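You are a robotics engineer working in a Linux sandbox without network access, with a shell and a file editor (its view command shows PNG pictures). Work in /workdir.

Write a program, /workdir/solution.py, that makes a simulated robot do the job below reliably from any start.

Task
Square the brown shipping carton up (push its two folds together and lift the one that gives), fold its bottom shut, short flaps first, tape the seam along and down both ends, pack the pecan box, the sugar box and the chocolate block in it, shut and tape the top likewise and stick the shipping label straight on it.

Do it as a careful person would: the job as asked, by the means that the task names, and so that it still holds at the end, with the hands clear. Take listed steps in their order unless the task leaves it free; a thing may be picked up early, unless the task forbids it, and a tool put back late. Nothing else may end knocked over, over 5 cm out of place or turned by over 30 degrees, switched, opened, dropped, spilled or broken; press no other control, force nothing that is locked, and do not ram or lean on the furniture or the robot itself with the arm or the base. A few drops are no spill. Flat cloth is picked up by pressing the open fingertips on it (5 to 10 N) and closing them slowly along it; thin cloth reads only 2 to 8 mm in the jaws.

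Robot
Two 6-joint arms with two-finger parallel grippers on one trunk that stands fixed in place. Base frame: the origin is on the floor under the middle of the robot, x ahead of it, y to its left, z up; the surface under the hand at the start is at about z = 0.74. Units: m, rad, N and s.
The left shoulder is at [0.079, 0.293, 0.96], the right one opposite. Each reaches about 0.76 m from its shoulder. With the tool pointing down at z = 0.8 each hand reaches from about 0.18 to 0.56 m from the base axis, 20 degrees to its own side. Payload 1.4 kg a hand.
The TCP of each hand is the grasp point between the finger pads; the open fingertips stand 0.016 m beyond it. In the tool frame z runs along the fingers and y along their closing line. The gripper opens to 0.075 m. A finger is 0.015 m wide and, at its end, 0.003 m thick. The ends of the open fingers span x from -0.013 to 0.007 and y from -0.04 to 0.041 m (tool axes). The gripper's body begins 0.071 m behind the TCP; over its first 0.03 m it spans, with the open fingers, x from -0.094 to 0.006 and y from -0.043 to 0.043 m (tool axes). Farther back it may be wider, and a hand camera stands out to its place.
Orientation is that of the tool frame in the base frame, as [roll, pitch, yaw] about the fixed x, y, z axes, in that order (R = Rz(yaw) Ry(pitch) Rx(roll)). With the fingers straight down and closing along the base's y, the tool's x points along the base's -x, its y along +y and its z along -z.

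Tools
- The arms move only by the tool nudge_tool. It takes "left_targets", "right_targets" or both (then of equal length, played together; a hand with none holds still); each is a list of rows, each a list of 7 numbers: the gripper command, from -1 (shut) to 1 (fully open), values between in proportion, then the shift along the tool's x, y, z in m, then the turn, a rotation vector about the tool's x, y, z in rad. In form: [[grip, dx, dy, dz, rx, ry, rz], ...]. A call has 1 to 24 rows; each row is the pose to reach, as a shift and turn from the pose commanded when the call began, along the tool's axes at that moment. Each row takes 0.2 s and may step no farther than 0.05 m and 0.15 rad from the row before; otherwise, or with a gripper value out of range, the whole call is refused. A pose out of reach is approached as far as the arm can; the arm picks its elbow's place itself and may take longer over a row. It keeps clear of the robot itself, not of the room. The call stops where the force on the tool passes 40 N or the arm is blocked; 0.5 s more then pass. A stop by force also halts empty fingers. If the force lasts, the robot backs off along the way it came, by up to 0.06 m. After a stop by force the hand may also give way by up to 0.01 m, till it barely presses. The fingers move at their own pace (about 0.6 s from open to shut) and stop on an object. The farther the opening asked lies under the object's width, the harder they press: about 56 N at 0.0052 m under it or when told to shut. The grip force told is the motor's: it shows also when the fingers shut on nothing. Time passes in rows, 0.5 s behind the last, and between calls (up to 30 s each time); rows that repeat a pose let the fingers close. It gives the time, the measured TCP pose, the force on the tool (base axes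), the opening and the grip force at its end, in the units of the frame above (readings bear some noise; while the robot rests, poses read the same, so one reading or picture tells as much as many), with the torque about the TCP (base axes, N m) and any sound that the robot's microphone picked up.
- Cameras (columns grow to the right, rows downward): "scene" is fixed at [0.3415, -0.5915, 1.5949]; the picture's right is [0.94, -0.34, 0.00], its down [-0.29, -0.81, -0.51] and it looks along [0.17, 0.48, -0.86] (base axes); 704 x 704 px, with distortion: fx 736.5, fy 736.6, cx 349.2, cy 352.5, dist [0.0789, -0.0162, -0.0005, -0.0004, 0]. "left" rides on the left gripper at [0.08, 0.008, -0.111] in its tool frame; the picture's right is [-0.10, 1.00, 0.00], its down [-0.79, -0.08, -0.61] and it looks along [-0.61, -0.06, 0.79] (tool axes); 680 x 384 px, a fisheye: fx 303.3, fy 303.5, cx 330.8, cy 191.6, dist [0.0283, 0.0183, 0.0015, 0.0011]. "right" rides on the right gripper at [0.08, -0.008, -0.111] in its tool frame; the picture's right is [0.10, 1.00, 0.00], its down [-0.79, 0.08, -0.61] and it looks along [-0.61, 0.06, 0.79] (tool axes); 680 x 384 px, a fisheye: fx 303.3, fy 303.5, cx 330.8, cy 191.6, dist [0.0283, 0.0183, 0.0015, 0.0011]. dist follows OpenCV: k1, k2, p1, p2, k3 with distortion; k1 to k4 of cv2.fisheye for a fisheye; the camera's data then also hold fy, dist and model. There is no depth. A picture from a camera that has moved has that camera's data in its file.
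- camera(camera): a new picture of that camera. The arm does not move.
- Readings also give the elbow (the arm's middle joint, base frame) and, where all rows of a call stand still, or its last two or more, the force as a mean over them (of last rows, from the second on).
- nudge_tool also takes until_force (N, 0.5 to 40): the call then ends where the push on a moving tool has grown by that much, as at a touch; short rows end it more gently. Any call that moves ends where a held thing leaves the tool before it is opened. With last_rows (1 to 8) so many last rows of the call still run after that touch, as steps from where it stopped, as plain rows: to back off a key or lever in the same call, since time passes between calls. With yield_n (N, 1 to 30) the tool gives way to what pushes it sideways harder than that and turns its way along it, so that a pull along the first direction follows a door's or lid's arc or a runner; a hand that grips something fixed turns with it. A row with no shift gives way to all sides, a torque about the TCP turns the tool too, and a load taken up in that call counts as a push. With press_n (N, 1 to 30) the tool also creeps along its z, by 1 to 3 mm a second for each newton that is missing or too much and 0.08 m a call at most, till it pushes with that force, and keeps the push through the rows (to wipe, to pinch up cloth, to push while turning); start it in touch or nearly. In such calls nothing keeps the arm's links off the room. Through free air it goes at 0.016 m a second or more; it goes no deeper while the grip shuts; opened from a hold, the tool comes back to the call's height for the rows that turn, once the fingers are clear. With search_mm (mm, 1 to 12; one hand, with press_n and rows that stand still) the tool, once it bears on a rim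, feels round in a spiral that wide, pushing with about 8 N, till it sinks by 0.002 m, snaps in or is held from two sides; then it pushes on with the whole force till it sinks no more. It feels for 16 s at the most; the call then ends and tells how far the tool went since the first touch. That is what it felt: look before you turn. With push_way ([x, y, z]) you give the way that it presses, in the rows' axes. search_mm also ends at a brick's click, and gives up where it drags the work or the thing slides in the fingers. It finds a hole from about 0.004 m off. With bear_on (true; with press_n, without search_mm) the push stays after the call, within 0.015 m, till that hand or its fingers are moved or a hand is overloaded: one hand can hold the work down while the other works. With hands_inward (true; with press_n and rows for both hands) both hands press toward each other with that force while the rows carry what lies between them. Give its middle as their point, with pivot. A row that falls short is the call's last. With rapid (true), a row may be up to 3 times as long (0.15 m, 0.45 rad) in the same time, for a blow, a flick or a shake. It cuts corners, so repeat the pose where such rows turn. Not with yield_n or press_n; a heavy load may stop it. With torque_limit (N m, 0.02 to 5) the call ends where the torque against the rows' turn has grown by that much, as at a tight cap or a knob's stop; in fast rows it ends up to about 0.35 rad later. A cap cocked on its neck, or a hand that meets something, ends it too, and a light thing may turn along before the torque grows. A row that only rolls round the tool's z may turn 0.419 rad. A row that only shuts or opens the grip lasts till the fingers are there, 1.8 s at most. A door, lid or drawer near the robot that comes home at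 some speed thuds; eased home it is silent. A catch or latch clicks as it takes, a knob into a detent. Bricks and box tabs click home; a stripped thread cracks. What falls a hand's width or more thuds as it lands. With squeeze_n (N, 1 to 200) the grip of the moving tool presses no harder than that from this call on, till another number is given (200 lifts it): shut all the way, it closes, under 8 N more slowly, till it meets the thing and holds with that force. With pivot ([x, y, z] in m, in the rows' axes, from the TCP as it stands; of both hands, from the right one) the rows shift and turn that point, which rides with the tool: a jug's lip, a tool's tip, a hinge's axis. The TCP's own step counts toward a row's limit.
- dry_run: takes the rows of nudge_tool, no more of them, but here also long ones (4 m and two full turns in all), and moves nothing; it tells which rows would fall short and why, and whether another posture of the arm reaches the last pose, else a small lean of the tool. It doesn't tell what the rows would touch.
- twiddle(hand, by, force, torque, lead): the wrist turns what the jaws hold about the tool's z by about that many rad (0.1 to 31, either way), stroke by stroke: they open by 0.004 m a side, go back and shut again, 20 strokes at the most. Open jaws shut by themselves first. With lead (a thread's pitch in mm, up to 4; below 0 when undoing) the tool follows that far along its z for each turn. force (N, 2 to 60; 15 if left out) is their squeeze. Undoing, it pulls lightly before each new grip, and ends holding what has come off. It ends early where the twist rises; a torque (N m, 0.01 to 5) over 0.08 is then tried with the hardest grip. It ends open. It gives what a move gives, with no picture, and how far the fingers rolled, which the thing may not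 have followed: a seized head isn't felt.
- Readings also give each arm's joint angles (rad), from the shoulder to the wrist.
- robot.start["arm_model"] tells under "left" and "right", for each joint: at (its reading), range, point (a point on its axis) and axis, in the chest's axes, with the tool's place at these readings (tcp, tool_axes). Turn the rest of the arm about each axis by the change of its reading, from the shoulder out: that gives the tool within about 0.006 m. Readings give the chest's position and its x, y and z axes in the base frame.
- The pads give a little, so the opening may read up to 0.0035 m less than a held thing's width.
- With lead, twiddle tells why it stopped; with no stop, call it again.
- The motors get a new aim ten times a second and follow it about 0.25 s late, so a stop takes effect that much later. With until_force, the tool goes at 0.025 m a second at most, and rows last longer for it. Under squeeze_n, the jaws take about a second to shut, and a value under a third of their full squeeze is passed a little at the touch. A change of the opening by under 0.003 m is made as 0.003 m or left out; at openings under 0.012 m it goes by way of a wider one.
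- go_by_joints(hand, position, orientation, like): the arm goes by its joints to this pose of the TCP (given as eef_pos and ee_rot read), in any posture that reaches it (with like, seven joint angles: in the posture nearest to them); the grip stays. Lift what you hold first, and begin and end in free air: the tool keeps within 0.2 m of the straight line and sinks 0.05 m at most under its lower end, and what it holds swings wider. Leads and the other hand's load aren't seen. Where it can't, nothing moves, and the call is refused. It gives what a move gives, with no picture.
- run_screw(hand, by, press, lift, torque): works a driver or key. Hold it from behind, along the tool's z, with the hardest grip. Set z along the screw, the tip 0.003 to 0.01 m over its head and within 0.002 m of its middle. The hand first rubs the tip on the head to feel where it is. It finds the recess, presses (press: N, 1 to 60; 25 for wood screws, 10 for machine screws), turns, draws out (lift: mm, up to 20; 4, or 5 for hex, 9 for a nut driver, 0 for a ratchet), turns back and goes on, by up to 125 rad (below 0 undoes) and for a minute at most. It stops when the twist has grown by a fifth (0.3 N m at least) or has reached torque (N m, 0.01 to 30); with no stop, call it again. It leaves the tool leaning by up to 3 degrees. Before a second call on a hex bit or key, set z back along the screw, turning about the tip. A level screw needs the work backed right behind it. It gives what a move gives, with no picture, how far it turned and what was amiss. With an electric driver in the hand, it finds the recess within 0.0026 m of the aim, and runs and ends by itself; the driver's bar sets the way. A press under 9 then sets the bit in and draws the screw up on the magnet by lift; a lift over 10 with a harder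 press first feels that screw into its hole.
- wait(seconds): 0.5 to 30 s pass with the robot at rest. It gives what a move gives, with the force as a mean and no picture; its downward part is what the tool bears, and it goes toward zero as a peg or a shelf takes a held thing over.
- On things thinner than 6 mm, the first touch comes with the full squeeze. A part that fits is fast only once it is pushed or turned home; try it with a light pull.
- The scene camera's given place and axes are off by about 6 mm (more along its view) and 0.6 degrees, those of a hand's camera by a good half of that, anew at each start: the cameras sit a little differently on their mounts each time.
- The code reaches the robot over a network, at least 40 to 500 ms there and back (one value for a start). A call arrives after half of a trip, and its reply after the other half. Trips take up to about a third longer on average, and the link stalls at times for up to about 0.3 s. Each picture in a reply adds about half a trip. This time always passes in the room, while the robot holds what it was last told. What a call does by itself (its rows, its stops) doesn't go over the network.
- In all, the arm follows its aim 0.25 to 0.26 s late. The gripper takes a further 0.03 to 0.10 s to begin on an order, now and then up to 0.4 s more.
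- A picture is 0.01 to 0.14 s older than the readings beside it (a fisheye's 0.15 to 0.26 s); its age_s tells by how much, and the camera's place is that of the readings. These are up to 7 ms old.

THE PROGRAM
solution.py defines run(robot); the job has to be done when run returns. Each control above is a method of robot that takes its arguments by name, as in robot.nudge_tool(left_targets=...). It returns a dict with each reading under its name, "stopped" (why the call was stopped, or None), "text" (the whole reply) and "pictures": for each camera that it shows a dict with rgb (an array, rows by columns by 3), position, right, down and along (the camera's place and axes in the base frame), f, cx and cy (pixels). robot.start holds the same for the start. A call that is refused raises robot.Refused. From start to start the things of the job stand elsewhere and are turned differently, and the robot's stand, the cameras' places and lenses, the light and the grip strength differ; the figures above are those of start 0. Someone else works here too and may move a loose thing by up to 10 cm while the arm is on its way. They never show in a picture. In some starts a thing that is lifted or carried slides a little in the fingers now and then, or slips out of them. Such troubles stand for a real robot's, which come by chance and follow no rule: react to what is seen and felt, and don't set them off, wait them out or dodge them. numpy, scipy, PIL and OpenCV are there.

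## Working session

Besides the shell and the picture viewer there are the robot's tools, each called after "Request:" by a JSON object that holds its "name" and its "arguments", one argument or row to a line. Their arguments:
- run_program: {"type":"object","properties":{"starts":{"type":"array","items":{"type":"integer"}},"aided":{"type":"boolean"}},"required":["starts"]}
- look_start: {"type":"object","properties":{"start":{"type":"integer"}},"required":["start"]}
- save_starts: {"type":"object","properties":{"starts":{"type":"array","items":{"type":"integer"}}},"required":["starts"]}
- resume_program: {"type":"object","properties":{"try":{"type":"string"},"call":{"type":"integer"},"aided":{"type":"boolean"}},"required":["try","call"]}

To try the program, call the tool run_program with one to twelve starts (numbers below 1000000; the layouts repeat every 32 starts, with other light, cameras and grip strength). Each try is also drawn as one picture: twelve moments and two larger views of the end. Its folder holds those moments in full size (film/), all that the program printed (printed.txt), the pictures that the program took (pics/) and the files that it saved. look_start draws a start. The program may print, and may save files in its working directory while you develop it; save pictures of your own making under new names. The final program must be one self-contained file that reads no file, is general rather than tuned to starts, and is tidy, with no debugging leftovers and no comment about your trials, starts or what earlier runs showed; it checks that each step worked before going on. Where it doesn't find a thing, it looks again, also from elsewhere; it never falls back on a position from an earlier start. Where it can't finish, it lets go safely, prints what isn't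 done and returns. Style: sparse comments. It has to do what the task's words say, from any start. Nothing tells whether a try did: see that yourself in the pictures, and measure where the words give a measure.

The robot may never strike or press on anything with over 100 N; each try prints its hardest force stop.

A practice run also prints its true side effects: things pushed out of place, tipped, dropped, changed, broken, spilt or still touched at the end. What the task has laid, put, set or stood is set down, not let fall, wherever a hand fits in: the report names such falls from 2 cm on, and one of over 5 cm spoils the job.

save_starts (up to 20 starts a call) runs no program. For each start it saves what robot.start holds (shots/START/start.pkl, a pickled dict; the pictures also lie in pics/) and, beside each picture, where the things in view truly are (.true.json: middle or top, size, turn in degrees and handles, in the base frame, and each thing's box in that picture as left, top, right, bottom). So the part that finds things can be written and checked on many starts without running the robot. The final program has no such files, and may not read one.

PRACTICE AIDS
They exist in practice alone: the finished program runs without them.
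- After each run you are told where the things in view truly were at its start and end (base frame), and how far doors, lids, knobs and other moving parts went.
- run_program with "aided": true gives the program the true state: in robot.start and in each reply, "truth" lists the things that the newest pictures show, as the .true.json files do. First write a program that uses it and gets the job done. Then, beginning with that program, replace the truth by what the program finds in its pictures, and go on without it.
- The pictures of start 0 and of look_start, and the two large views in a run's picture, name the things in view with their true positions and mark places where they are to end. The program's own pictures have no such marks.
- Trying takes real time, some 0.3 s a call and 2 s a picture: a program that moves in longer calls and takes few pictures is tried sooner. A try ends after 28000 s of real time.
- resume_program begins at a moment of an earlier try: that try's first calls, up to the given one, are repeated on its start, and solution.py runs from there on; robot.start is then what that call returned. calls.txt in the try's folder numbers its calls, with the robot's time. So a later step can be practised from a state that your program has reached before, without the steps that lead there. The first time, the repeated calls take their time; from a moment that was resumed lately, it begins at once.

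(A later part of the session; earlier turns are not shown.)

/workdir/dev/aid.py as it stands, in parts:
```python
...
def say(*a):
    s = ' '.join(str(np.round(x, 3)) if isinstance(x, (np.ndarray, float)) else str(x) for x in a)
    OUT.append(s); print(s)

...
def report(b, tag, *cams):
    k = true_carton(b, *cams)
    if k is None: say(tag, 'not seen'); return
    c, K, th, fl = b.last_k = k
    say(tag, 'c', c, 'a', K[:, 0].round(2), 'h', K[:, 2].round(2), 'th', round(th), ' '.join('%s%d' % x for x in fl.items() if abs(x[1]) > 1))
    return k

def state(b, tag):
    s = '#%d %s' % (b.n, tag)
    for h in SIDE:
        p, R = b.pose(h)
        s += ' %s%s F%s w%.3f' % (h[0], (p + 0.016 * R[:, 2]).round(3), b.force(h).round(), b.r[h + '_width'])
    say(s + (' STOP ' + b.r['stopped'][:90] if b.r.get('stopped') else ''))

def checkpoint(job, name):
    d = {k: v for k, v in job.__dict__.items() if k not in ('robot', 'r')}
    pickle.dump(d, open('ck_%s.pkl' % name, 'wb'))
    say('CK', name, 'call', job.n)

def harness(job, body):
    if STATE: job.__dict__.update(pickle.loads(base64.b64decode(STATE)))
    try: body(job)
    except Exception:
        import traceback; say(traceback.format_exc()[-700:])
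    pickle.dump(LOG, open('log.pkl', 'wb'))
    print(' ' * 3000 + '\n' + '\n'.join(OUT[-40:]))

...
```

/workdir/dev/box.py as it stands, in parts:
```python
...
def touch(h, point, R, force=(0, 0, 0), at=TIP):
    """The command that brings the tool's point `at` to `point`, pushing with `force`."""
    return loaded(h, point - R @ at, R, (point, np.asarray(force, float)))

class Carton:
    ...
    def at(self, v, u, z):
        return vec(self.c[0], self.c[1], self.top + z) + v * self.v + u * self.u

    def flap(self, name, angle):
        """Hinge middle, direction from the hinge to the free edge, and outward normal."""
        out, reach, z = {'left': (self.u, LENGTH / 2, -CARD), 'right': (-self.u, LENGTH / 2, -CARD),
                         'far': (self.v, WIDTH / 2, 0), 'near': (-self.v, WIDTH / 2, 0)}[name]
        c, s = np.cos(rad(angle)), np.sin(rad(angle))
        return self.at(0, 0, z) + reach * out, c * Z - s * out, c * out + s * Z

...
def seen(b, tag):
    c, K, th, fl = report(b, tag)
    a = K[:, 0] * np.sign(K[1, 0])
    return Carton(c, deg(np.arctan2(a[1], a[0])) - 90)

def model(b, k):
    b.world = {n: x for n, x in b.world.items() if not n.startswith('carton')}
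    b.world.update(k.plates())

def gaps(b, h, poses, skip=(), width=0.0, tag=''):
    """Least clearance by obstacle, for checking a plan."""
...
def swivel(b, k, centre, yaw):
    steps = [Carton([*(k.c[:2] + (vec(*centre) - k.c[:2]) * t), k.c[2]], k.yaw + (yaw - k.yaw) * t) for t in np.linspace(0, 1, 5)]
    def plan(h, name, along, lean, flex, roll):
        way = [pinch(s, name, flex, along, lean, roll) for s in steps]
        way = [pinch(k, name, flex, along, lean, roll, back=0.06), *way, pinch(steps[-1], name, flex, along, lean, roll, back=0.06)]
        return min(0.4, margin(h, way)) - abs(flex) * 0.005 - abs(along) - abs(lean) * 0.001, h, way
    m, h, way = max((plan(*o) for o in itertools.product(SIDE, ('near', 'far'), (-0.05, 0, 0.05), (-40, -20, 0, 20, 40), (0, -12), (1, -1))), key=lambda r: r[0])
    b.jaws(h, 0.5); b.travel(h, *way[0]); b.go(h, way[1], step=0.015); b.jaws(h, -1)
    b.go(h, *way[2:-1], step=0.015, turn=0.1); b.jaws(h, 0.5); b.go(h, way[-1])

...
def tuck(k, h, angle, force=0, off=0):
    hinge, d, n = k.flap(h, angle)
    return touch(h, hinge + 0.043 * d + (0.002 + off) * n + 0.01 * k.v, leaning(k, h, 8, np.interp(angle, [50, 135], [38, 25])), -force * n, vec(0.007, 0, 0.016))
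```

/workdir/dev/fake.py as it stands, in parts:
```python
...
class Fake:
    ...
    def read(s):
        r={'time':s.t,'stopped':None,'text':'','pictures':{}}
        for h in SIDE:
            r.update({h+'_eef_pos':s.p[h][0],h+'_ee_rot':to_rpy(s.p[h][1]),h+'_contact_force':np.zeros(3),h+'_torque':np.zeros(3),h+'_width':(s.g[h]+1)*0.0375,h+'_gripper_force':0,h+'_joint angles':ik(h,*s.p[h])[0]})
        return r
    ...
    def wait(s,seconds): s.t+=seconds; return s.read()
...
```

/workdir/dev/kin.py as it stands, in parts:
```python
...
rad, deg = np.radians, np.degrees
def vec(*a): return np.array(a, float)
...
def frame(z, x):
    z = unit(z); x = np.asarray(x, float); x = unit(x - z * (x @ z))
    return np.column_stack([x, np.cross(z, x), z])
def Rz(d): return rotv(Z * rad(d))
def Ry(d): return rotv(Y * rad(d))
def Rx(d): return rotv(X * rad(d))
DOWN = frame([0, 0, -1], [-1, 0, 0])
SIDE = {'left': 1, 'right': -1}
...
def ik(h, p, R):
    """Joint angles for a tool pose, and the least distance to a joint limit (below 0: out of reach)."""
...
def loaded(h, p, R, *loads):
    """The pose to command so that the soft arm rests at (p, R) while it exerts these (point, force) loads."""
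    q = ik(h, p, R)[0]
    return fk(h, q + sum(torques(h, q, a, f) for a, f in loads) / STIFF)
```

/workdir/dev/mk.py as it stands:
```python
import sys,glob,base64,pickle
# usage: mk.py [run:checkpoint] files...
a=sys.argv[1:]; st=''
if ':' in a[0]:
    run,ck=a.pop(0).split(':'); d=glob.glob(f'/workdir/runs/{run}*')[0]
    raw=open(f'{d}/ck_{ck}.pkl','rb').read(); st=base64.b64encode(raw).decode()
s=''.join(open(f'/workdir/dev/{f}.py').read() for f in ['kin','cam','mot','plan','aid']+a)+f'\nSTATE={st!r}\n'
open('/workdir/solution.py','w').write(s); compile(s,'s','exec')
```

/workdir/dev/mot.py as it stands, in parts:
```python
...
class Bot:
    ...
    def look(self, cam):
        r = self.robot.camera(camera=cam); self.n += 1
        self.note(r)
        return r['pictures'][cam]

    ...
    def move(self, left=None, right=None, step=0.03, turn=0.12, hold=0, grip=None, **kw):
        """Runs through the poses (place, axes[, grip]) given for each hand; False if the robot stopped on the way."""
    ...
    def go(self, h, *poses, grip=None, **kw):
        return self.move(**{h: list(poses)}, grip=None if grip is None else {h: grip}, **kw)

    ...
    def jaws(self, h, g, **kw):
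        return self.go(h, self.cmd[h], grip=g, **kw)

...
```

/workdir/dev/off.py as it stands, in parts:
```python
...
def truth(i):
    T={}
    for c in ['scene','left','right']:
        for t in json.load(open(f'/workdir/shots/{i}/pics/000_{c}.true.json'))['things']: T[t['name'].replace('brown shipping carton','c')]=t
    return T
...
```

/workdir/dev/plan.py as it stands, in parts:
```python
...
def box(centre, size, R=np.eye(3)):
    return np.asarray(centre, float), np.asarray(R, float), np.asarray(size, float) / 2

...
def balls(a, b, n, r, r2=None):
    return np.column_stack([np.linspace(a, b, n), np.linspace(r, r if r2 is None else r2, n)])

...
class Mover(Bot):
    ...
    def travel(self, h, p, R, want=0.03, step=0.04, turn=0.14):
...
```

Request:
{"name": "resume_program", "arguments": {
  "try": "027_start27",
  "call": 87,
  "aided": true
}}

```text
start 27: the program ran to its end; ended at 166 s after 28 calls; force stops 0; side effects: none; picture: runs/030_start27/film.png
truly, at the start (base frame, m): brown shipping carton middle [0.425, 0.1, 0.742], turned -90.0 degrees; pecan box middle [0.436, 0.316, 0.762], turned 87.0 degrees; brown shipping carton inside top [0.375, 0.1, 0.823], turned -90.0 degrees; sugar box middle [0.275, -0.273, 0.762], turned 75.0 degrees; chocolate block middle [0.29, 0.36, 0.753], turned -92.0 degrees; shipping label middle [0.518, 0.31, 0.815], turned -90.0 degrees; brown shipping carton back bottom flap middle [0.329, -0.06, 0.751], turned to 0.0 degrees (shut 90.0, open 0.0); brown shipping carton right bottom flap middle [0.333, -0.09, 0.745], turned to -0.0 degrees (shut 90.0, open 0.0); brown shipping carton left bottom flap middle [0.333, 0.13, 0.748], turned to 0.0 degrees (shut 90.0, open 0.0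); brown shipping carton back wall middle [0.425, -0.06, 0.751], turned to 178.0 degrees (shut 90.0, open 0.0); brown shipping carton front bottom flap middle [0.329, 0.1, 0.742], turned to 0.0 degrees (shut 90.0, open 0.0); brown shipping carton left wall middle [0.425, 0.13, 0.748], turned to 2.0 degrees (shut 90.0, open 0.0); label feeder middle [0.544, 0.31, 0.777], turned -90.0 degrees; brown shipping carton right wall middle [0.425, -0.09, 0.745], turned to 2.0 degrees (shut 90.0, open 0.0); brown shipping carton left top flap middle [0.517, 0.13, 0.748], turned to 0.0 degrees (shut 90.0, open 0.0); brown shipping carton back top flap middle [0.521, -0.06, 0.751], turned to 0.0 degrees (shut 90.0, open 0.0)
truly, at the end (base frame, m): brown shipping carton middle [0.332, -0.051, 0.876], turned -79.0 degrees; pecan box middle [0.436, 0.316, 0.762], turned 87.0 degrees; brown shipping carton inside top [0.412, -0.035, 0.926], turned -79.0 degrees; sugar box middle [0.275, -0.273, 0.762], turned 75.0 degrees; chocolate block middle [0.29, 0.36, 0.753], turned -92.0 degrees; shipping label middle [0.518, 0.31, 0.815], turned -90.0 degrees; brown shipping carton left bottom flap middle [0.397, 0.033, 0.939], turned to 74.0 degrees (shut 90.0, open 0.0); brown shipping carton right bottom flap middle [0.428, -0.109, 0.921], turned to 100.1 degrees (shut 90.0, open 0.0); brown shipping carton right wall middle [0.435, -0.148, 0.876], turned to 87.5 degrees (shut 90.0, open 0.0); brown shipping carton left wall middle [0.391, 0.071, 0.876], turned to 87.5 degrees (shut 90.0, open 0.0); brown shipping carton back bottom flap middle [0.495, -0.025, 0.973], turned to -1.4 degrees (shut 90.0, open 0.0); brown shipping carton front bottom flap middle [0.331, -0.051, 0.973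], turned to -1.5 degrees (shut 90.0, open 0.0); brown shipping carton back wall middle [0.494, -0.026, 0.876], turned to 92.5 degrees (shut 90.0, open 0.0); brown shipping carton right top flap middle [0.435, -0.148, 0.784], turned to -0.0 degrees (shut 90.0, open 0.0); brown shipping carton left top flap middle [0.391, 0.071, 0.784], turned to -0.0 degrees (shut 90.0, open 0.0); brown shipping carton back top flap middle [0.493, -0.026, 0.78], turned to 0.9 degrees (shut 90.0, open 0.0)
truly, parts that move: brown shipping carton back bottom flap turns from 90 (shut) to 0 (open) degrees: 0 at the start, -2.4 to 1.1 on the way, -1.4 at the end; brown shipping carton right bottom flap turns from 90 (shut) to 0 (open) degrees: -0 at the start, -0 to 150.7 on the way, 100.1 at the end; brown shipping carton left bottom flap turns from 90 (shut) to 0 (open) degrees: 0 at the start, 0 to 123.2 on the way, 74 at the end; brown shipping carton back wall turns from 90 (shut) to 0 (open) degrees: 178 at the start, 92.4 to 178 on the way, 92.5 at the end; brown shipping carton front bottom flap turns from 90 (shut) to 0 (open) degrees: 0 at the start, -2.8 to 0 on the way, -1.5 at the end; brown shipping carton left wall turns from 90 (shut) to 0 (open) degrees: 2 at the start, 2 to 87.6 on the way, 87.5 at the end; brown shipping carton right wall turns from 90 (shut) to 0 (open) degrees: 2 at the start, 2 to 87.6 on the way, 87.5 at the end; brown shipping carton left top flap turns from 90 (shut) to 0 (open) degrees: 0 at the start, 0 to 0 on the way, -0 at the end
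                                                                                                                                                                                                                                                                                                                                                                                                                                                                                                                                                                                                                                                                                                                                                                                                                                                                 
start c [ 0.411 -0.039  0.876] a [-0.19  0.98  0.  ] h [-0. -0. -1.] th 82 
#93 5 l[0.367 0.066 0.983] F[-2.  2. -0.] w0.000 r[ 0.412 -0.151  0.982] F[ 0. -1.  0.] w0.000
   c [ 0.412 -0.044  0.876] a [-0.2   0.98  0.  ] h [-0. -0. -1.] th 82 lb4 rb4
#95 10 l[0.367 0.062 0.983] F[-1.  3.  0.] w0.000 r[ 0.411 -0.148  0.981] F[-2. -2. -2.] w0.000
   c [ 0.412 -0.044  0.876] a [-0.21  0.98  0.  ] h [-0. -0. -1.] th 82 lb8 rb8
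  wait c [ 0.412 -0.044  0.876] a [-0.21  0.98  0.  ] h [-0. -0. -1.] th 82 lb8 rb8
#99 20 l[0.368 0.055 0.981] F[-2.  4.  2.] w0.000 r[ 0.411 -0.14   0.981] F[ 1. -4.  3.] w0.000
   c [ 0.412 -0.044  0.876] a [-0.21  0.98  0.  ] h [-0. -0. -1.] th 82 lb16 rb14
#101 35 l[0.371 0.045 0.973] F[-3.  5.  1.] w0.000 r[ 0.408 -0.131  0.972] F[ 2. -7.  2.] w0.000
   c [ 0.412 -0.043  0.876] a [-0.21  0.98  0.  ] h [-0. -0. -1.] th 82 bb-2 fb-2 lb27 rb26
#103 65 l[0.377 0.027 0.953] F[-1.  4.  4.] w0.000 r[ 0.406 -0.109  0.958] F[ 1. -2.  7.] w0.000
   c [ 0.414 -0.039  0.876] a [-0.2   0.98  0.  ] h [-0. -0. -1.] th 86 bb-2 fb-3 lb59 rb56
#105 95 l[0.38  0.02  0.923] F[-0.  2.  4.] w0.000 r[ 0.403 -0.1    0.931] F[-0. -1.  5.] w0.000
   c [ 0.413 -0.037  0.876] a [-0.19  0.98  0.  ] h [-0. -0. -1.] th 88 bb-2 fb-2 lb93 rb93
pre c [ 0.413 -0.038  0.876] a [-0.2   0.98  0.  ] h [-0. -0. -1.] th 88 bb-2 fb-2 lb47 rb47
CK pre call 108
#111 135 l[0.417 0.039 0.902] F[ 1. -1.  3.] w0.000 r[ 0.444 -0.114  0.899] F[2. 3. 4.] w0.000
135 c [ 0.414 -0.038  0.876] a [-0.2   0.98  0.  ] h [-0. -0. -1.] th 88 bb-2 fb-2 lb122 rb150
tucked c [ 0.413 -0.039  0.876] a [-0.2   0.98  0.  ] h [-0. -0. -1.] th 88 fb-2 lb74 rb100
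CK tucked call 115
```

```bash
cd /workdir; cat >> dev/box.py <<'E'

def shove(k, h, angle, force=0, off=0, u=0, tilt=None, r=0.055):
    """Shut fingers on this hand's long flap, with the seam running toward the robot."""
    s = SIDE[h]; hinge, d, n = k.flap('far' if h == 'left' else 'near', angle)
    R = k.R @ Rz(-90) @ Rx(-s * (np.interp(angle, [30, 90], [45, 30]) if tilt is None else tilt)) @ Ry(-20) @ DOWN
    return touch(h, hinge + r * d + (0.004 + off) * n + u * k.u, R, -force * n)

def span(k, u, force, v=0, z=0.002):
    return touch('left', k.at(v, u, z), k.R @ Rz(-90) @ Ry(-35) @ DOWN, -force * Z, vec(0.007, 0, 0.016))

ROLLER = vec(0.1415, -0.051, 0)
GUN_WEIGHT, GUN_MIDDLE = 4.5, vec(0.02, 0, 0)

def gun_grip(flipped, lean, along):
    """The tool's pose in the gun's frame."""
    return vec(along, -0.017, 0.001), frame(vec(np.sin(rad(lean)), 0, -np.cos(rad(lean))), X if flipped else -X)

def gun_tool(g, G, grip, force=(0, 0, 0), weight=GUN_WEIGHT):
    return loaded('right', g + G @ grip[0], G @ grip[1], (g + G @ ROLLER, np.asarray(force, float)), (g + G @ GUN_MIDDLE, weight * Z))

def gun_at(k, roller, beta):
    x = -k.u * np.cos(rad(beta)) - Z * np.sin(rad(beta))
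    G = frame(-k.v, x)
    return roller - G @ ROLLER, G

def gun_balls(grip):
    B = np.vstack([balls([-0.145, -0.017, 0], [-0.03, -0.017, 0], 7, 0.02), balls([0.08, -0.02, 0], ROLLER, 3, 0.028),
                   [[0.037 + 0.03 * np.cos(a), 0.0086 + 0.03 * np.sin(a), 0, 0.029] for a in np.arange(8) * np.pi / 4]])
    return np.column_stack([(B[:, :3] - grip[0]) @ grip[1], B[:, 3]])
E
cat > dev/e14.py <<'E'
def gun_truth(b):
    for c in ('right','scene'):
        b.truth={}; b.look(c); t=b.truth.get('red tape gun')
        if t: say('gun',t['centre'],t['yaw'],t['tilt']); return vec(*t['centre']),Rz(t['yaw'])
def body(b):
    k=seen(b,'start'); k.angles.update(left=75,right=95); model(b,k)
    swivel(b,k,(0.45,0.0),68)
    k=seen(b,'turned'); k.angles.update(left=75,right=95); model(b,k); checkpoint(b,'turned')
    def both(f,*ways,**kw): return b.move(**{h:[f(k,h,**w) for w in ways] for h in SIDE},**kw)
    D=dict
    for h in SIDE:
        gaps(b,h,[shove(k,h,a) for a in (0,45,90)],('carton flap',),0.0)
        b.jaws(h,-1); b.travel(h,*shove(k,h,0,off=0.03))
    for w in (D(angle=10,force=4),D(angle=20,force=8),D(angle=45,force=8),D(angle=70,force=6),D(angle=90,force=8)):
        both(shove,w,step=0.015); state(b,w['angle']); r=report(b,'  ')
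        if w['angle']==45 and r[3].get('bb',90)<20: return
    k=seen(b,'shut'); k.angles.update(left=90,right=90,near=90,far=90); model(b,k)
    b.move(right=shove(k,'right',90,8,u=-0.07,tilt=45,r=0.045),left=span(k,0.03,8,0.03),step=0.008); state(b,'aside'); report(b,'aside')
    b.go('left',(*span(k,0.03,8,0.03),-0.7),(*span(k,0.03,8,0.0),1),span(k,0.03,14),step=0.005); state(b,'span')
    p,R=b.cmd['right']; b.go('right',(p-0.06*R[:,2]+0.04*Z,R)); k=seen(b,'held'); k.angles.update(left=90,right=90,near=90,far=90); model(b,k); b.k=k.__dict__
    checkpoint(b,'held')
    g,G=vec(0.489,-0.316,0.769),Rz(10)
    n=gun_grip(False,20,-0.065); p,R=gun_tool(g,G,n,weight=0)
    b.jaws('right',0.5); b.travel('right',p-0.07*R[:,2],R); b.go('right',(p,R),step=0.015); b.jaws('right',-1); state(b,'gun')
    del b.world['gun']
    roll=g+G@vec(0.037,0.009,0)
    way=[(roll-Rz(y)@vec(0.037,0.009,0)+0.008*Z,Rz(y)) for y in np.linspace(10,75,5)]
    b.go('right',*[gun_tool(*w,n) for w in way],step=0.015); state(b,'swung'); gun_truth(b)
    g,G=way[-1][0]-0.008*Z,way[-1][1]; b.go('right',gun_tool(g,G,n,weight=0)); b.jaws('right',0.5)
    p,R=b.cmd['right']; b.go('right',(p-0.07*R[:,2],R))
    if 'Fake' not in str(b.robot): g,G=gun_truth(b)
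    b.world['gun']=box(g,[0.307,0.125,0.058],G)
    f=gun_grip(True,10,-0.05); p,R=gun_tool(g,G,f,weight=0); say('flipped',ik('right',p,R)[1])
    b.travel('right',p-0.07*R[:,2],R); b.go('right',(p,R),step=0.015); b.jaws('right',-1); state(b,'gun'); b.look('right')
    b.go('right',gun_tool(g+0.1*Z,G,f),step=0.015); state(b,'lifted'); gun_truth(b)
    b.wait(2); state(b,'mean')
    del b.world['gun']; b.held['right']=gun_balls(f)
    checkpoint(b,'gun')
def run(robot): harness(Mover(robot),body)
E
sed -i 's/^G\[.state.\]=.*/&\nG["gun_truth"]=lambda b:None/' dev/fake.py
python3 dev/mk.py 030:tucked box e14; python3 dev/fake.py 0.45 0 0.876 158 -1
```

```text
CK turned call 122
  gaps  left {'margin': 0.424}
  gaps  right {'margin': 0.984}
CK held call 134
flipped 0.573
CK gun call 149
```

Request:
{"name": "resume_program", "arguments": {
  "try": "030_start27",
  "call": 115,
  "aided": true
}}

```text
start 27: the program ran to its end; ended at 195 s after 19 calls; force stops 0; side effects: kit carton is still touched; kit carton back bottom is still touched; kit carton front bottom is still touched; picture: runs/031_start27/film.png
truly, at the start (base frame, m): brown shipping carton middle [0.425, 0.1, 0.742], turned -90.0 degrees; pecan box middle [0.436, 0.316, 0.762], turned 87.0 degrees; brown shipping carton inside top [0.375, 0.1, 0.823], turned -90.0 degrees; sugar box middle [0.275, -0.273, 0.762], turned 75.0 degrees; chocolate block middle [0.29, 0.36, 0.753], turned -92.0 degrees; shipping label middle [0.518, 0.31, 0.815], turned -90.0 degrees; brown shipping carton back bottom flap middle [0.329, -0.06, 0.751], turned to 0.0 degrees (shut 90.0, open 0.0); brown shipping carton right bottom flap middle [0.333, -0.09, 0.745], turned to -0.0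 degrees (shut 90.0, open 0.0); brown shipping carton left bottom flap middle [0.333, 0.13, 0.748], turned to 0.0 degrees (shut 90.0, open 0.0); brown shipping carton back wall middle [0.425, -0.06, 0.751], turned to 178.0 degrees (shut 90.0, open 0.0); brown shipping carton front bottom flap middle [0.329, 0.1, 0.742], turned to 0.0 degrees (shut 90.0, open 0.0); brown shipping carton left wall middle [0.425, 0.13, 0.748], turned to 2.0 degrees (shut 90.0, open 0.0); label feeder middle [0.544, 0.31, 0.777], turned -90.0 degrees; brown shipping carton right wall middle [0.425, -0.09, 0.745], turned to 2.0 degrees (shut 90.0, open 0.0); brown shipping carton left top flap middle [0.517, 0.13, 0.748], turned to 0.0 degrees (shut 90.0, open 0.0); brown shipping carton back top flap middle [0.521, -0.06, 0.751], turned to 0.0 degrees (shut 90.0, open 0.0)
truly, at the end (base frame, m): brown shipping carton middle [0.345, -0.077, 0.876], turned -38.0 degrees; pecan box middle [0.436, 0.316, 0.762], turned 87.0 degrees; brown shipping carton inside top [0.396, -0.012, 0.926], turned -38.0 degrees; sugar box middle [0.275, -0.273, 0.762], turned 75.0 degrees; chocolate block middle [0.29, 0.36, 0.753], turned -92.0 degrees; shipping label middle [0.518, 0.31, 0.815], turned -90.0 degrees; brown shipping carton back bottom flap middle [0.444, 0.039, 0.971], turned to 16.6 degrees (shut 90.0, open 0.0); brown shipping carton front bottom flap middle [0.346, -0.076, 0.973], turned to 1.3 degrees (shut 90.0, open 0.0); brown shipping carton back wall middle [0.451, 0.048, 0.876], turned to 92.2 degrees (shut 90.0, open 0.0); brown shipping carton left bottom flap middle [0.34, 0.03, 0.939], turned to 74.1 degrees (shut 90.0, open 0.0); brown shipping carton right bottom flap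 middle [0.455, -0.057, 0.928], turned to 90.7 degrees (shut 90.0, open 0.0); brown shipping carton left wall middle [0.31, 0.055, 0.876], turned to 87.8 degrees (shut 90.0, open 0.0); brown shipping carton right wall middle [0.486, -0.083, 0.876], turned to 87.8 degrees (shut 90.0, open 0.0); brown shipping carton front top flap middle [0.345, -0.077, 0.78], turned to -0.0 degrees (shut 90.0, open 0.0); brown shipping carton back top flap middle [0.45, 0.047, 0.78], turned to 2.0 degrees (shut 90.0, open 0.0); brown shipping carton left top flap middle [0.31, 0.055, 0.784], turned to -0.0 degrees (shut 90.0, open 0.0)
truly, parts that move: brown shipping carton back bottom flap turns from 90 (shut) to 0 (open) degrees: 0 at the start, -2.4 to 16.6 on the way, 16.6 at the end; brown shipping carton right bottom flap turns from 90 (shut) to 0 (open) degrees: -0 at the start, -0 to 150.7 on the way, 90.7 at the end; brown shipping carton left bottom flap turns from 90 (shut) to 0 (open) degrees: 0 at the start, 0 to 123.2 on the way, 74.1 at the end; brown shipping carton back wall turns from 90 (shut) to 0 (open) degrees: 178 at the start, 90.8 to 178 on the way, 92.2 at the end; brown shipping carton front bottom flap turns from 90 (shut) to 0 (open) degrees: 0 at the start, -2.8 to 6.5 on the way, 1.3 at the end; brown shipping carton left wall turns from 90 (shut) to 0 (open) degrees: 2 at the start, 2 to 89.2 on the way, 87.8 at the end; brown shipping carton right wall turns from 90 (shut) to 0 (open) degrees: 2 at the start, 2 to 89.2 on the way, 87.8 at the end; brown shipping carton left top flap turns from 90 (shut) to 0 (open) degrees: 0 at the start, 0 to 0 on the way, -0 at the end
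                                                                                                                                                                                                                                                                                                                                                                                                                                                                                                                                                                                                                                                                                                                                                                                                                                                                                                                                                                                                                                                                                                                                                                                                                                                                                                                                                                                                                                                                                                                                                                                                                                                                                                                                                                                                                 
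start c [ 0.413 -0.039  0.876] a [-0.2   0.98  0.  ] h [-0. -0. -1.] th 88 fb-2 lb74 rb100
turned c [ 0.399 -0.012  0.876] a [-0.83  0.56  0.  ] h [-0. -0. -1.] th 88 lb74 rb91
CK turned call 124
#129 10 l[0.444 0.049 0.984] F[0. 5. 0.] w0.000 r[ 0.352 -0.077  0.982] F[-3. -4.  1.] w0.000
   c [ 0.396 -0.014  0.876] a [-0.79  0.61  0.  ] h [-0. -0. -1.] th 89 bb10 fb6 lb74 rb91
#131 20 l[0.446 0.048 0.981] F[4. 9. 3.] w0.000 r[ 0.354 -0.073  0.979] F[-7. -7.  3.] w0.000
   c [ 0.397 -0.013  0.876] a [-0.79  0.62  0.  ] h [-0. -0. -1.] th 89 bb12 fb6 lb74 rb91
#133 45 l[0.452 0.04  0.963] F[ 4. 10.  6.] w0.000 r[ 0.348 -0.074  0.943] F[-8. -9.  5.] w0.000
   c [ 0.398 -0.014  0.876] a [-0.79  0.62  0.  ] h [-0. -0. -1.] th 88 bb17 bt2 lb74 rb91
```

```bash
cd /workdir; python3 - <<'E'
s=open('dev/box.py').read()
s=s.replace("- abs(lean) * 0.001, h, way\n    m, h, way = max","- abs(lean) * 0.001, h, way, (name, along, lean, flex, roll)\n    m, h, way, o = max")
s=s.replace("b.go(h, *way[2:-1], step=0.015, turn=0.1); b.jaws(h, 0.5); b.go(h, way[-1])","say(m, h, o); b.go(h, *way[2:-1], step=0.015, turn=0.1); state(b, 'swung'); report(b, 'swung'); b.jaws(h, 0.5); report(b, 'opened'); b.go(h, way[-1])")
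open('dev/box.py','w').write(s)
s=open('dev/e14.py').read()
s=s.replace("""    swivel(b,k,(0.45,0.0),68)
    k=seen(b,'turned'); k.angles.update(left=75,right=95); model(b,k); checkpoint(b,'turned')
    def both(f,*ways,**kw): return b.move(**{h:[f(k,h,**w) for w in ways] for h in SIDE},**kw)
    D=dict
""","""    def both(f,*ways,**kw): return b.move(**{h:[f(k,h,**w) for w in ways] for h in SIDE},**kw)
    D=dict
    both(tuck,D(angle=70),D(angle=90,force=3),D(angle=115,force=5),step=0.015)
    a=125
    for i in range(6):
        b.move(left=tuck(k,'left',a,6),right=tuck(k,'right',118,5)); r=report(b,'tuck%d'%a); e=134-r[3].get('lb',134)
        if e<1.5: break
        a+=min(0.6*e,8)
    b.wait(30); report(b,'end')
    both(tuck,D(angle=110),D(angle=80),D(angle=50,off=0.03),step=0.015); k=seen(b,'tucked'); k.angles.update(left=80,right=90); model(b,k); checkpoint(b,'tucked')
    swivel(b,k,(0.45,0.0),68)
    k=seen(b,'turned'); k.angles.update(left=75,right=95); model(b,k); checkpoint(b,'turned')
""")
open('dev/e14.py','w').write(s)
E
python3 dev/mk.py 030:tucked box e14; python3 dev/fake.py 2>&1 | head -12
```

```text
CK tucked call 124
0.36 left ('near', 0, -40, 0, -1)
CK turned call 131
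  gaps  left {'margin': -0.58, 'wall left': 0.01}
Traceback (most recent call last):
  File "/workdir/solution.py", line 387, in harness
    try: body(job)
         ~~~~^^^^^
  File "/workdir/solution.py", line 560, in body
    b.jaws(h,-1); b.travel(h,*shove(k,h,0,off=0.03))
                  ~~~~~~~~^^^^^^^^^^^^^^^^^^^^^^^^^^
  File "/workdir/solution.py", line 324, in travel
```

Request:
{"name": "resume_program", "arguments": {
  "try": "030_start27",
  "call": 115,
  "aided": true
}}

```text
start 27: the program ran to its end; ended at 277 s after 62 calls; force stops 0; side effects: kit carton back bottom is still touched; kit tape gun is still touched; picture: runs/032_start27/film.png
truly, at the start (base frame, m): brown shipping carton middle [0.425, 0.1, 0.742], turned -90.0 degrees; pecan box middle [0.436, 0.316, 0.762], turned 87.0 degrees; brown shipping carton inside top [0.375, 0.1, 0.823], turned -90.0 degrees; sugar box middle [0.275, -0.273, 0.762], turned 75.0 degrees; chocolate block middle [0.29, 0.36, 0.753], turned -92.0 degrees; shipping label middle [0.518, 0.31, 0.815], turned -90.0 degrees; brown shipping carton back bottom flap middle [0.329, -0.06, 0.751], turned to 0.0 degrees (shut 90.0, open 0.0); brown shipping carton right bottom flap middle [0.333, -0.09, 0.745], turned to -0.0 degrees (shut 90.0, open 0.0); brown shipping carton left bottom flap middle [0.333, 0.13, 0.748], turned to 0.0 degrees (shut 90.0, open 0.0); brown shipping carton back wall middle [0.425, -0.06, 0.751], turned to 178.0 degrees (shut 90.0, open 0.0); brown shipping carton front bottom flap middle [0.329, 0.1, 0.742], turned to 0.0 degrees (shut 90.0, open 0.0); brown shipping carton left wall middle [0.425, 0.13, 0.748], turned to 2.0 degrees (shut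 90.0, open 0.0); label feeder middle [0.544, 0.31, 0.777], turned -90.0 degrees; brown shipping carton right wall middle [0.425, -0.09, 0.745], turned to 2.0 degrees (shut 90.0, open 0.0); brown shipping carton left top flap middle [0.517, 0.13, 0.748], turned to 0.0 degrees (shut 90.0, open 0.0); brown shipping carton back top flap middle [0.521, -0.06, 0.751], turned to 0.0 degrees (shut 90.0, open 0.0)
truly, at the end (base frame, m): brown shipping carton middle [0.359, -0.068, 0.876], turned -23.0 degrees; pecan box middle [0.436, 0.316, 0.762], turned 87.0 degrees; brown shipping carton inside top [0.392, 0.007, 0.926], turned -23.0 degrees; sugar box middle [0.275, -0.273, 0.762], turned 75.0 degrees; chocolate block middle [0.29, 0.36, 0.753], turned -92.0 degrees; shipping label middle [0.518, 0.31, 0.815], turned -90.0 degrees; brown shipping carton back bottom flap middle [0.404, 0.047, 0.938], turned to 81.8 degrees (shut 90.0, open 0.0); brown shipping carton left bottom flap middle [0.325, 0.037, 0.929], turned to 89.5 degrees (shut 90.0, open 0.0); red tape gun middle [0.525, -0.339, 0.86], turned 76.0 degrees; brown shipping carton right bottom flap middle [0.455, -0.021, 0.928], turned to 90.9 degrees (shut 90.0, open 0.0); brown shipping carton back wall middle [0.42, 0.084, 0.876], turned to 88.3 degrees (shut 90.0, open 0.0); brown shipping carton front bottom flap middle [0.36, -0.067, 0.973], turned to 1.4 degrees (shut 90.0, open 0.0); brown shipping carton left wall middle [0.287, 0.052, 0.876], turned to 91.7 degrees (shut 90.0, open 0.0); brown shipping carton right wall middle [0.492, -0.036, 0.876], turned to 91.7 degrees (shut 90.0, open 0.0); brown shipping carton back top flap middle [0.42, 0.086, 0.78], turned to -2.1 degrees (shut 90.0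, open 0.0); brown shipping carton left top flap middle [0.287, 0.052, 0.784], turned to -0.0 degrees (shut 90.0, open 0.0)
truly, parts that move: brown shipping carton back bottom flap turns from 90 (shut) to 0 (open) degrees: 0 at the start, -1.4 to 90.3 on the way, 81.8 at the end; brown shipping carton right bottom flap turns from 90 (shut) to 0 (open) degrees: -0 at the start, -0 to 133.2 on the way, 90.9 at the end; brown shipping carton left bottom flap turns from 90 (shut) to 0 (open) degrees: 0 at the start, 0 to 135 on the way, 89.5 at the end; brown shipping carton back wall turns from 90 (shut) to 0 (open) degrees: 178 at the start, 87.7 to 178 on the way, 88.3 at the end; brown shipping carton front bottom flap turns from 90 (shut) to 0 (open) degrees: 0 at the start, -1.5 to 8.4 on the way, 1.4 at the end; brown shipping carton left wall turns from 90 (shut) to 0 (open) degrees: 2 at the start, 2 to 92.3 on the way, 91.7 at the end; brown shipping carton right wall turns from 90 (shut) to 0 (open) degrees: 2 at the start, 2 to 92.3 on the way, 91.7 at the end; brown shipping carton left top flap turns from 90 (shut) to 0 (open) degrees: 0 at the start, 0 to 0 on the way, -0 at the end
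rb91
CK tucked call 129
0.36 left ('near', 0, -40, 0, -1)
#134 swung l[ 0.398 -0.096  0.98 ] F[-8.  2.  0.] w0.003 r[ 0.472 -0.129  0.991] F[ 5. -1. -1.] w0.000
swung c [ 0.409 -0.027  0.88 ] a [-0.86  0.51  0.04] h [-0.03  0.02 -1.  ] th 88 fb3 lb82 rb91
opened c [ 0.409 -0.026  0.876] a [-0.87  0.5   0.  ] h [-0. -0. -1.] th 88 lb82 rb91
turned c [ 0.401 -0.013  0.876] a [-0.82  0.58  0.  ] h [-0. -0. -1.] th 88 lb82 rb91
CK turned call 139
#144 10 l[0.451 0.048 0.983] F[2. 3. 2.] w0.000 r[ 0.353 -0.076  0.981] F[-2. -2.  0.] w0.000
   c [ 0.392 -0.007  0.876] a [-0.72  0.69  0.  ] h [-0. -0. -1.] th 88 bb9 fb6 lb82 rb91
#146 20 l[0.448 0.035 0.984] F[6. 4. 3.] w0.000 r[ 0.351 -0.071  0.97 ] F[-5. -6.  2.] w0.000
   c [ 0.393 -0.006  0.876] a [-0.72  0.69  0.  ] h [-0. -0. -1.] th 89 bb21 bt2 fb8 lb82 rb91
#148 45 l[0.442 0.028 0.974] F[1. 5. 6.] w0.000 r[ 0.349 -0.067  0.935] F[-4. -5.  2.] w0.000
   c [ 0.396 -0.004  0.876] a [-0.73  0.69  0.  ] h [-0. -0. -1.] th 88 bb38 bt2 ft-2 lb83 rb91
#150 70 l[0.434 0.019 0.949] F[2. 2. 6.] w0.000 r[ 0.353 -0.064  0.917] F[-4. -4.  1.] w0.000
   c [ 0.4   -0.     0.876] a [-0.73  0.69  0.  ] h [-0. -0. -1.] th 88 bb72 bt6 fb2 ft-3 lb88 rb91
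#152 90 l[0.437 0.023 0.931] F[0. 6. 8.] w0.000 r[ 0.361 -0.059  0.908] F[-7. -6.  7.] w0.000
   c [0.405 0.006 0.876] a [-0.73  0.69  0.  ] h [-0. -0. -1.] th 88 bb90 bt11 fb6 ft-6 lb90 rb91
shut c [0.405 0.006 0.876] a [-0.73  0.69  0.  ] h [-0. -0. -1.] th 88 bb90 bt11 fb6 ft-6 lb90 rb91
#155 aside l[0.421 0.043 0.93 ] F[ 2. -0.  4.] w0.000 r[ 0.409 -0.083  0.893] F[-2. -0. -0.] w0.000
aside c [0.402 0.017 0.876] a [-0.86  0.51  0.  ] h [-0. -0. -1.] th 92 bb90 lb90 rb91
#157 span l[0.407 0.037 0.928] F[2. 2. 9.] w0.075 r[ 0.409 -0.087  0.891] F[-1. -2.  1.] w0.000
held c [0.39  0.01  0.876] a [-0.92  0.4   0.  ] h [-0. -0. -1.] th 92 bb81 lb89 rb91
CK held call 159
#163 gun l[0.407 0.036 0.928] F[1. 1. 9.] w0.075 r[ 0.433 -0.344  0.756] F[-1.  0.  2.] w0.022
#164 swung l[0.407 0.036 0.927] F[1. 1. 9.] w0.075 r[ 0.527 -0.402  0.766] F[-3.  1. -4.] w0.022
gun [0.528, -0.336, 0.784] 75.0 3
gun [0.522, -0.337, 0.769] 76.0 0
flipped 0.586
#173 gun l[0.406 0.035 0.927] F[1. 2. 9.] w0.075 r[ 0.528 -0.388  0.757] F[-2.  0.  1.] w0.022
#175 lifted l[0.406 0.035 0.927] F[ 1.  1. 10.] w0.075 r[ 0.531 -0.389  0.851] F[-1.  0. -4.] w0.022
gun [0.525, -0.339, 0.86] 76.0 1
#177 mean l[0.406 0.035 0.927] F[ 1.  2. 10.] w0.075 r[ 0.531 -0.389  0.851] F[ 0. -0. -4.] w0.022
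CK gun call 177
```

```bash
cd /workdir; ls; ls dev runs | head -100; wc -l dev/*.py
```

```text
dev
pics
runs
shots
solution.py
start0
dev:
aid.py
box.py
cam.py
e1.py
e10.py
e11.py
e12.py
e13.py
e14.py
e2.py
e3.py
e4.py
e5.py
e6.py
e7.py
e8.py
e9.py
fake.py
kin.py
lib0.py
mk.py
mont.py
mot.py
off.py
plan.py

runs:
003_start2
004_start2
005_start27
006_start27
007_start27
008_start27
009_start27
010_start27
011_start27
012_start27
013_start27
014_start27
015_start27
016_start27
017_start27
018_start27
019_start27
020_start27
021_start27
022_start27
023_start27
024_start27
025_start27
026_start27
027_start27
028_start27
029_start27
030_start27
031_start27
032_start27
   70 dev/aid.py
  135 dev/box.py
   51 dev/cam.py
   27 dev/e1.py
   50 dev/e10.py
   42 dev/e11.py
   36 dev/e12.py
   19 dev/e13.py
   47 dev/e14.py
   19 dev/e2.py
   35 dev/e3.py
   15 dev/e4.py
   38 dev/e5.py
   37 dev/e6.py
   59 dev/e7.py
    3 dev/e8.py
   26 dev/e9.py
   36 dev/fake.py
   80 dev/kin.py
   16 dev/lib0.py
    8 dev/mk.py
   22 dev/mont.py
  101 dev/mot.py
   19 dev/off.py
  102 dev/plan.py
 1093 total
```

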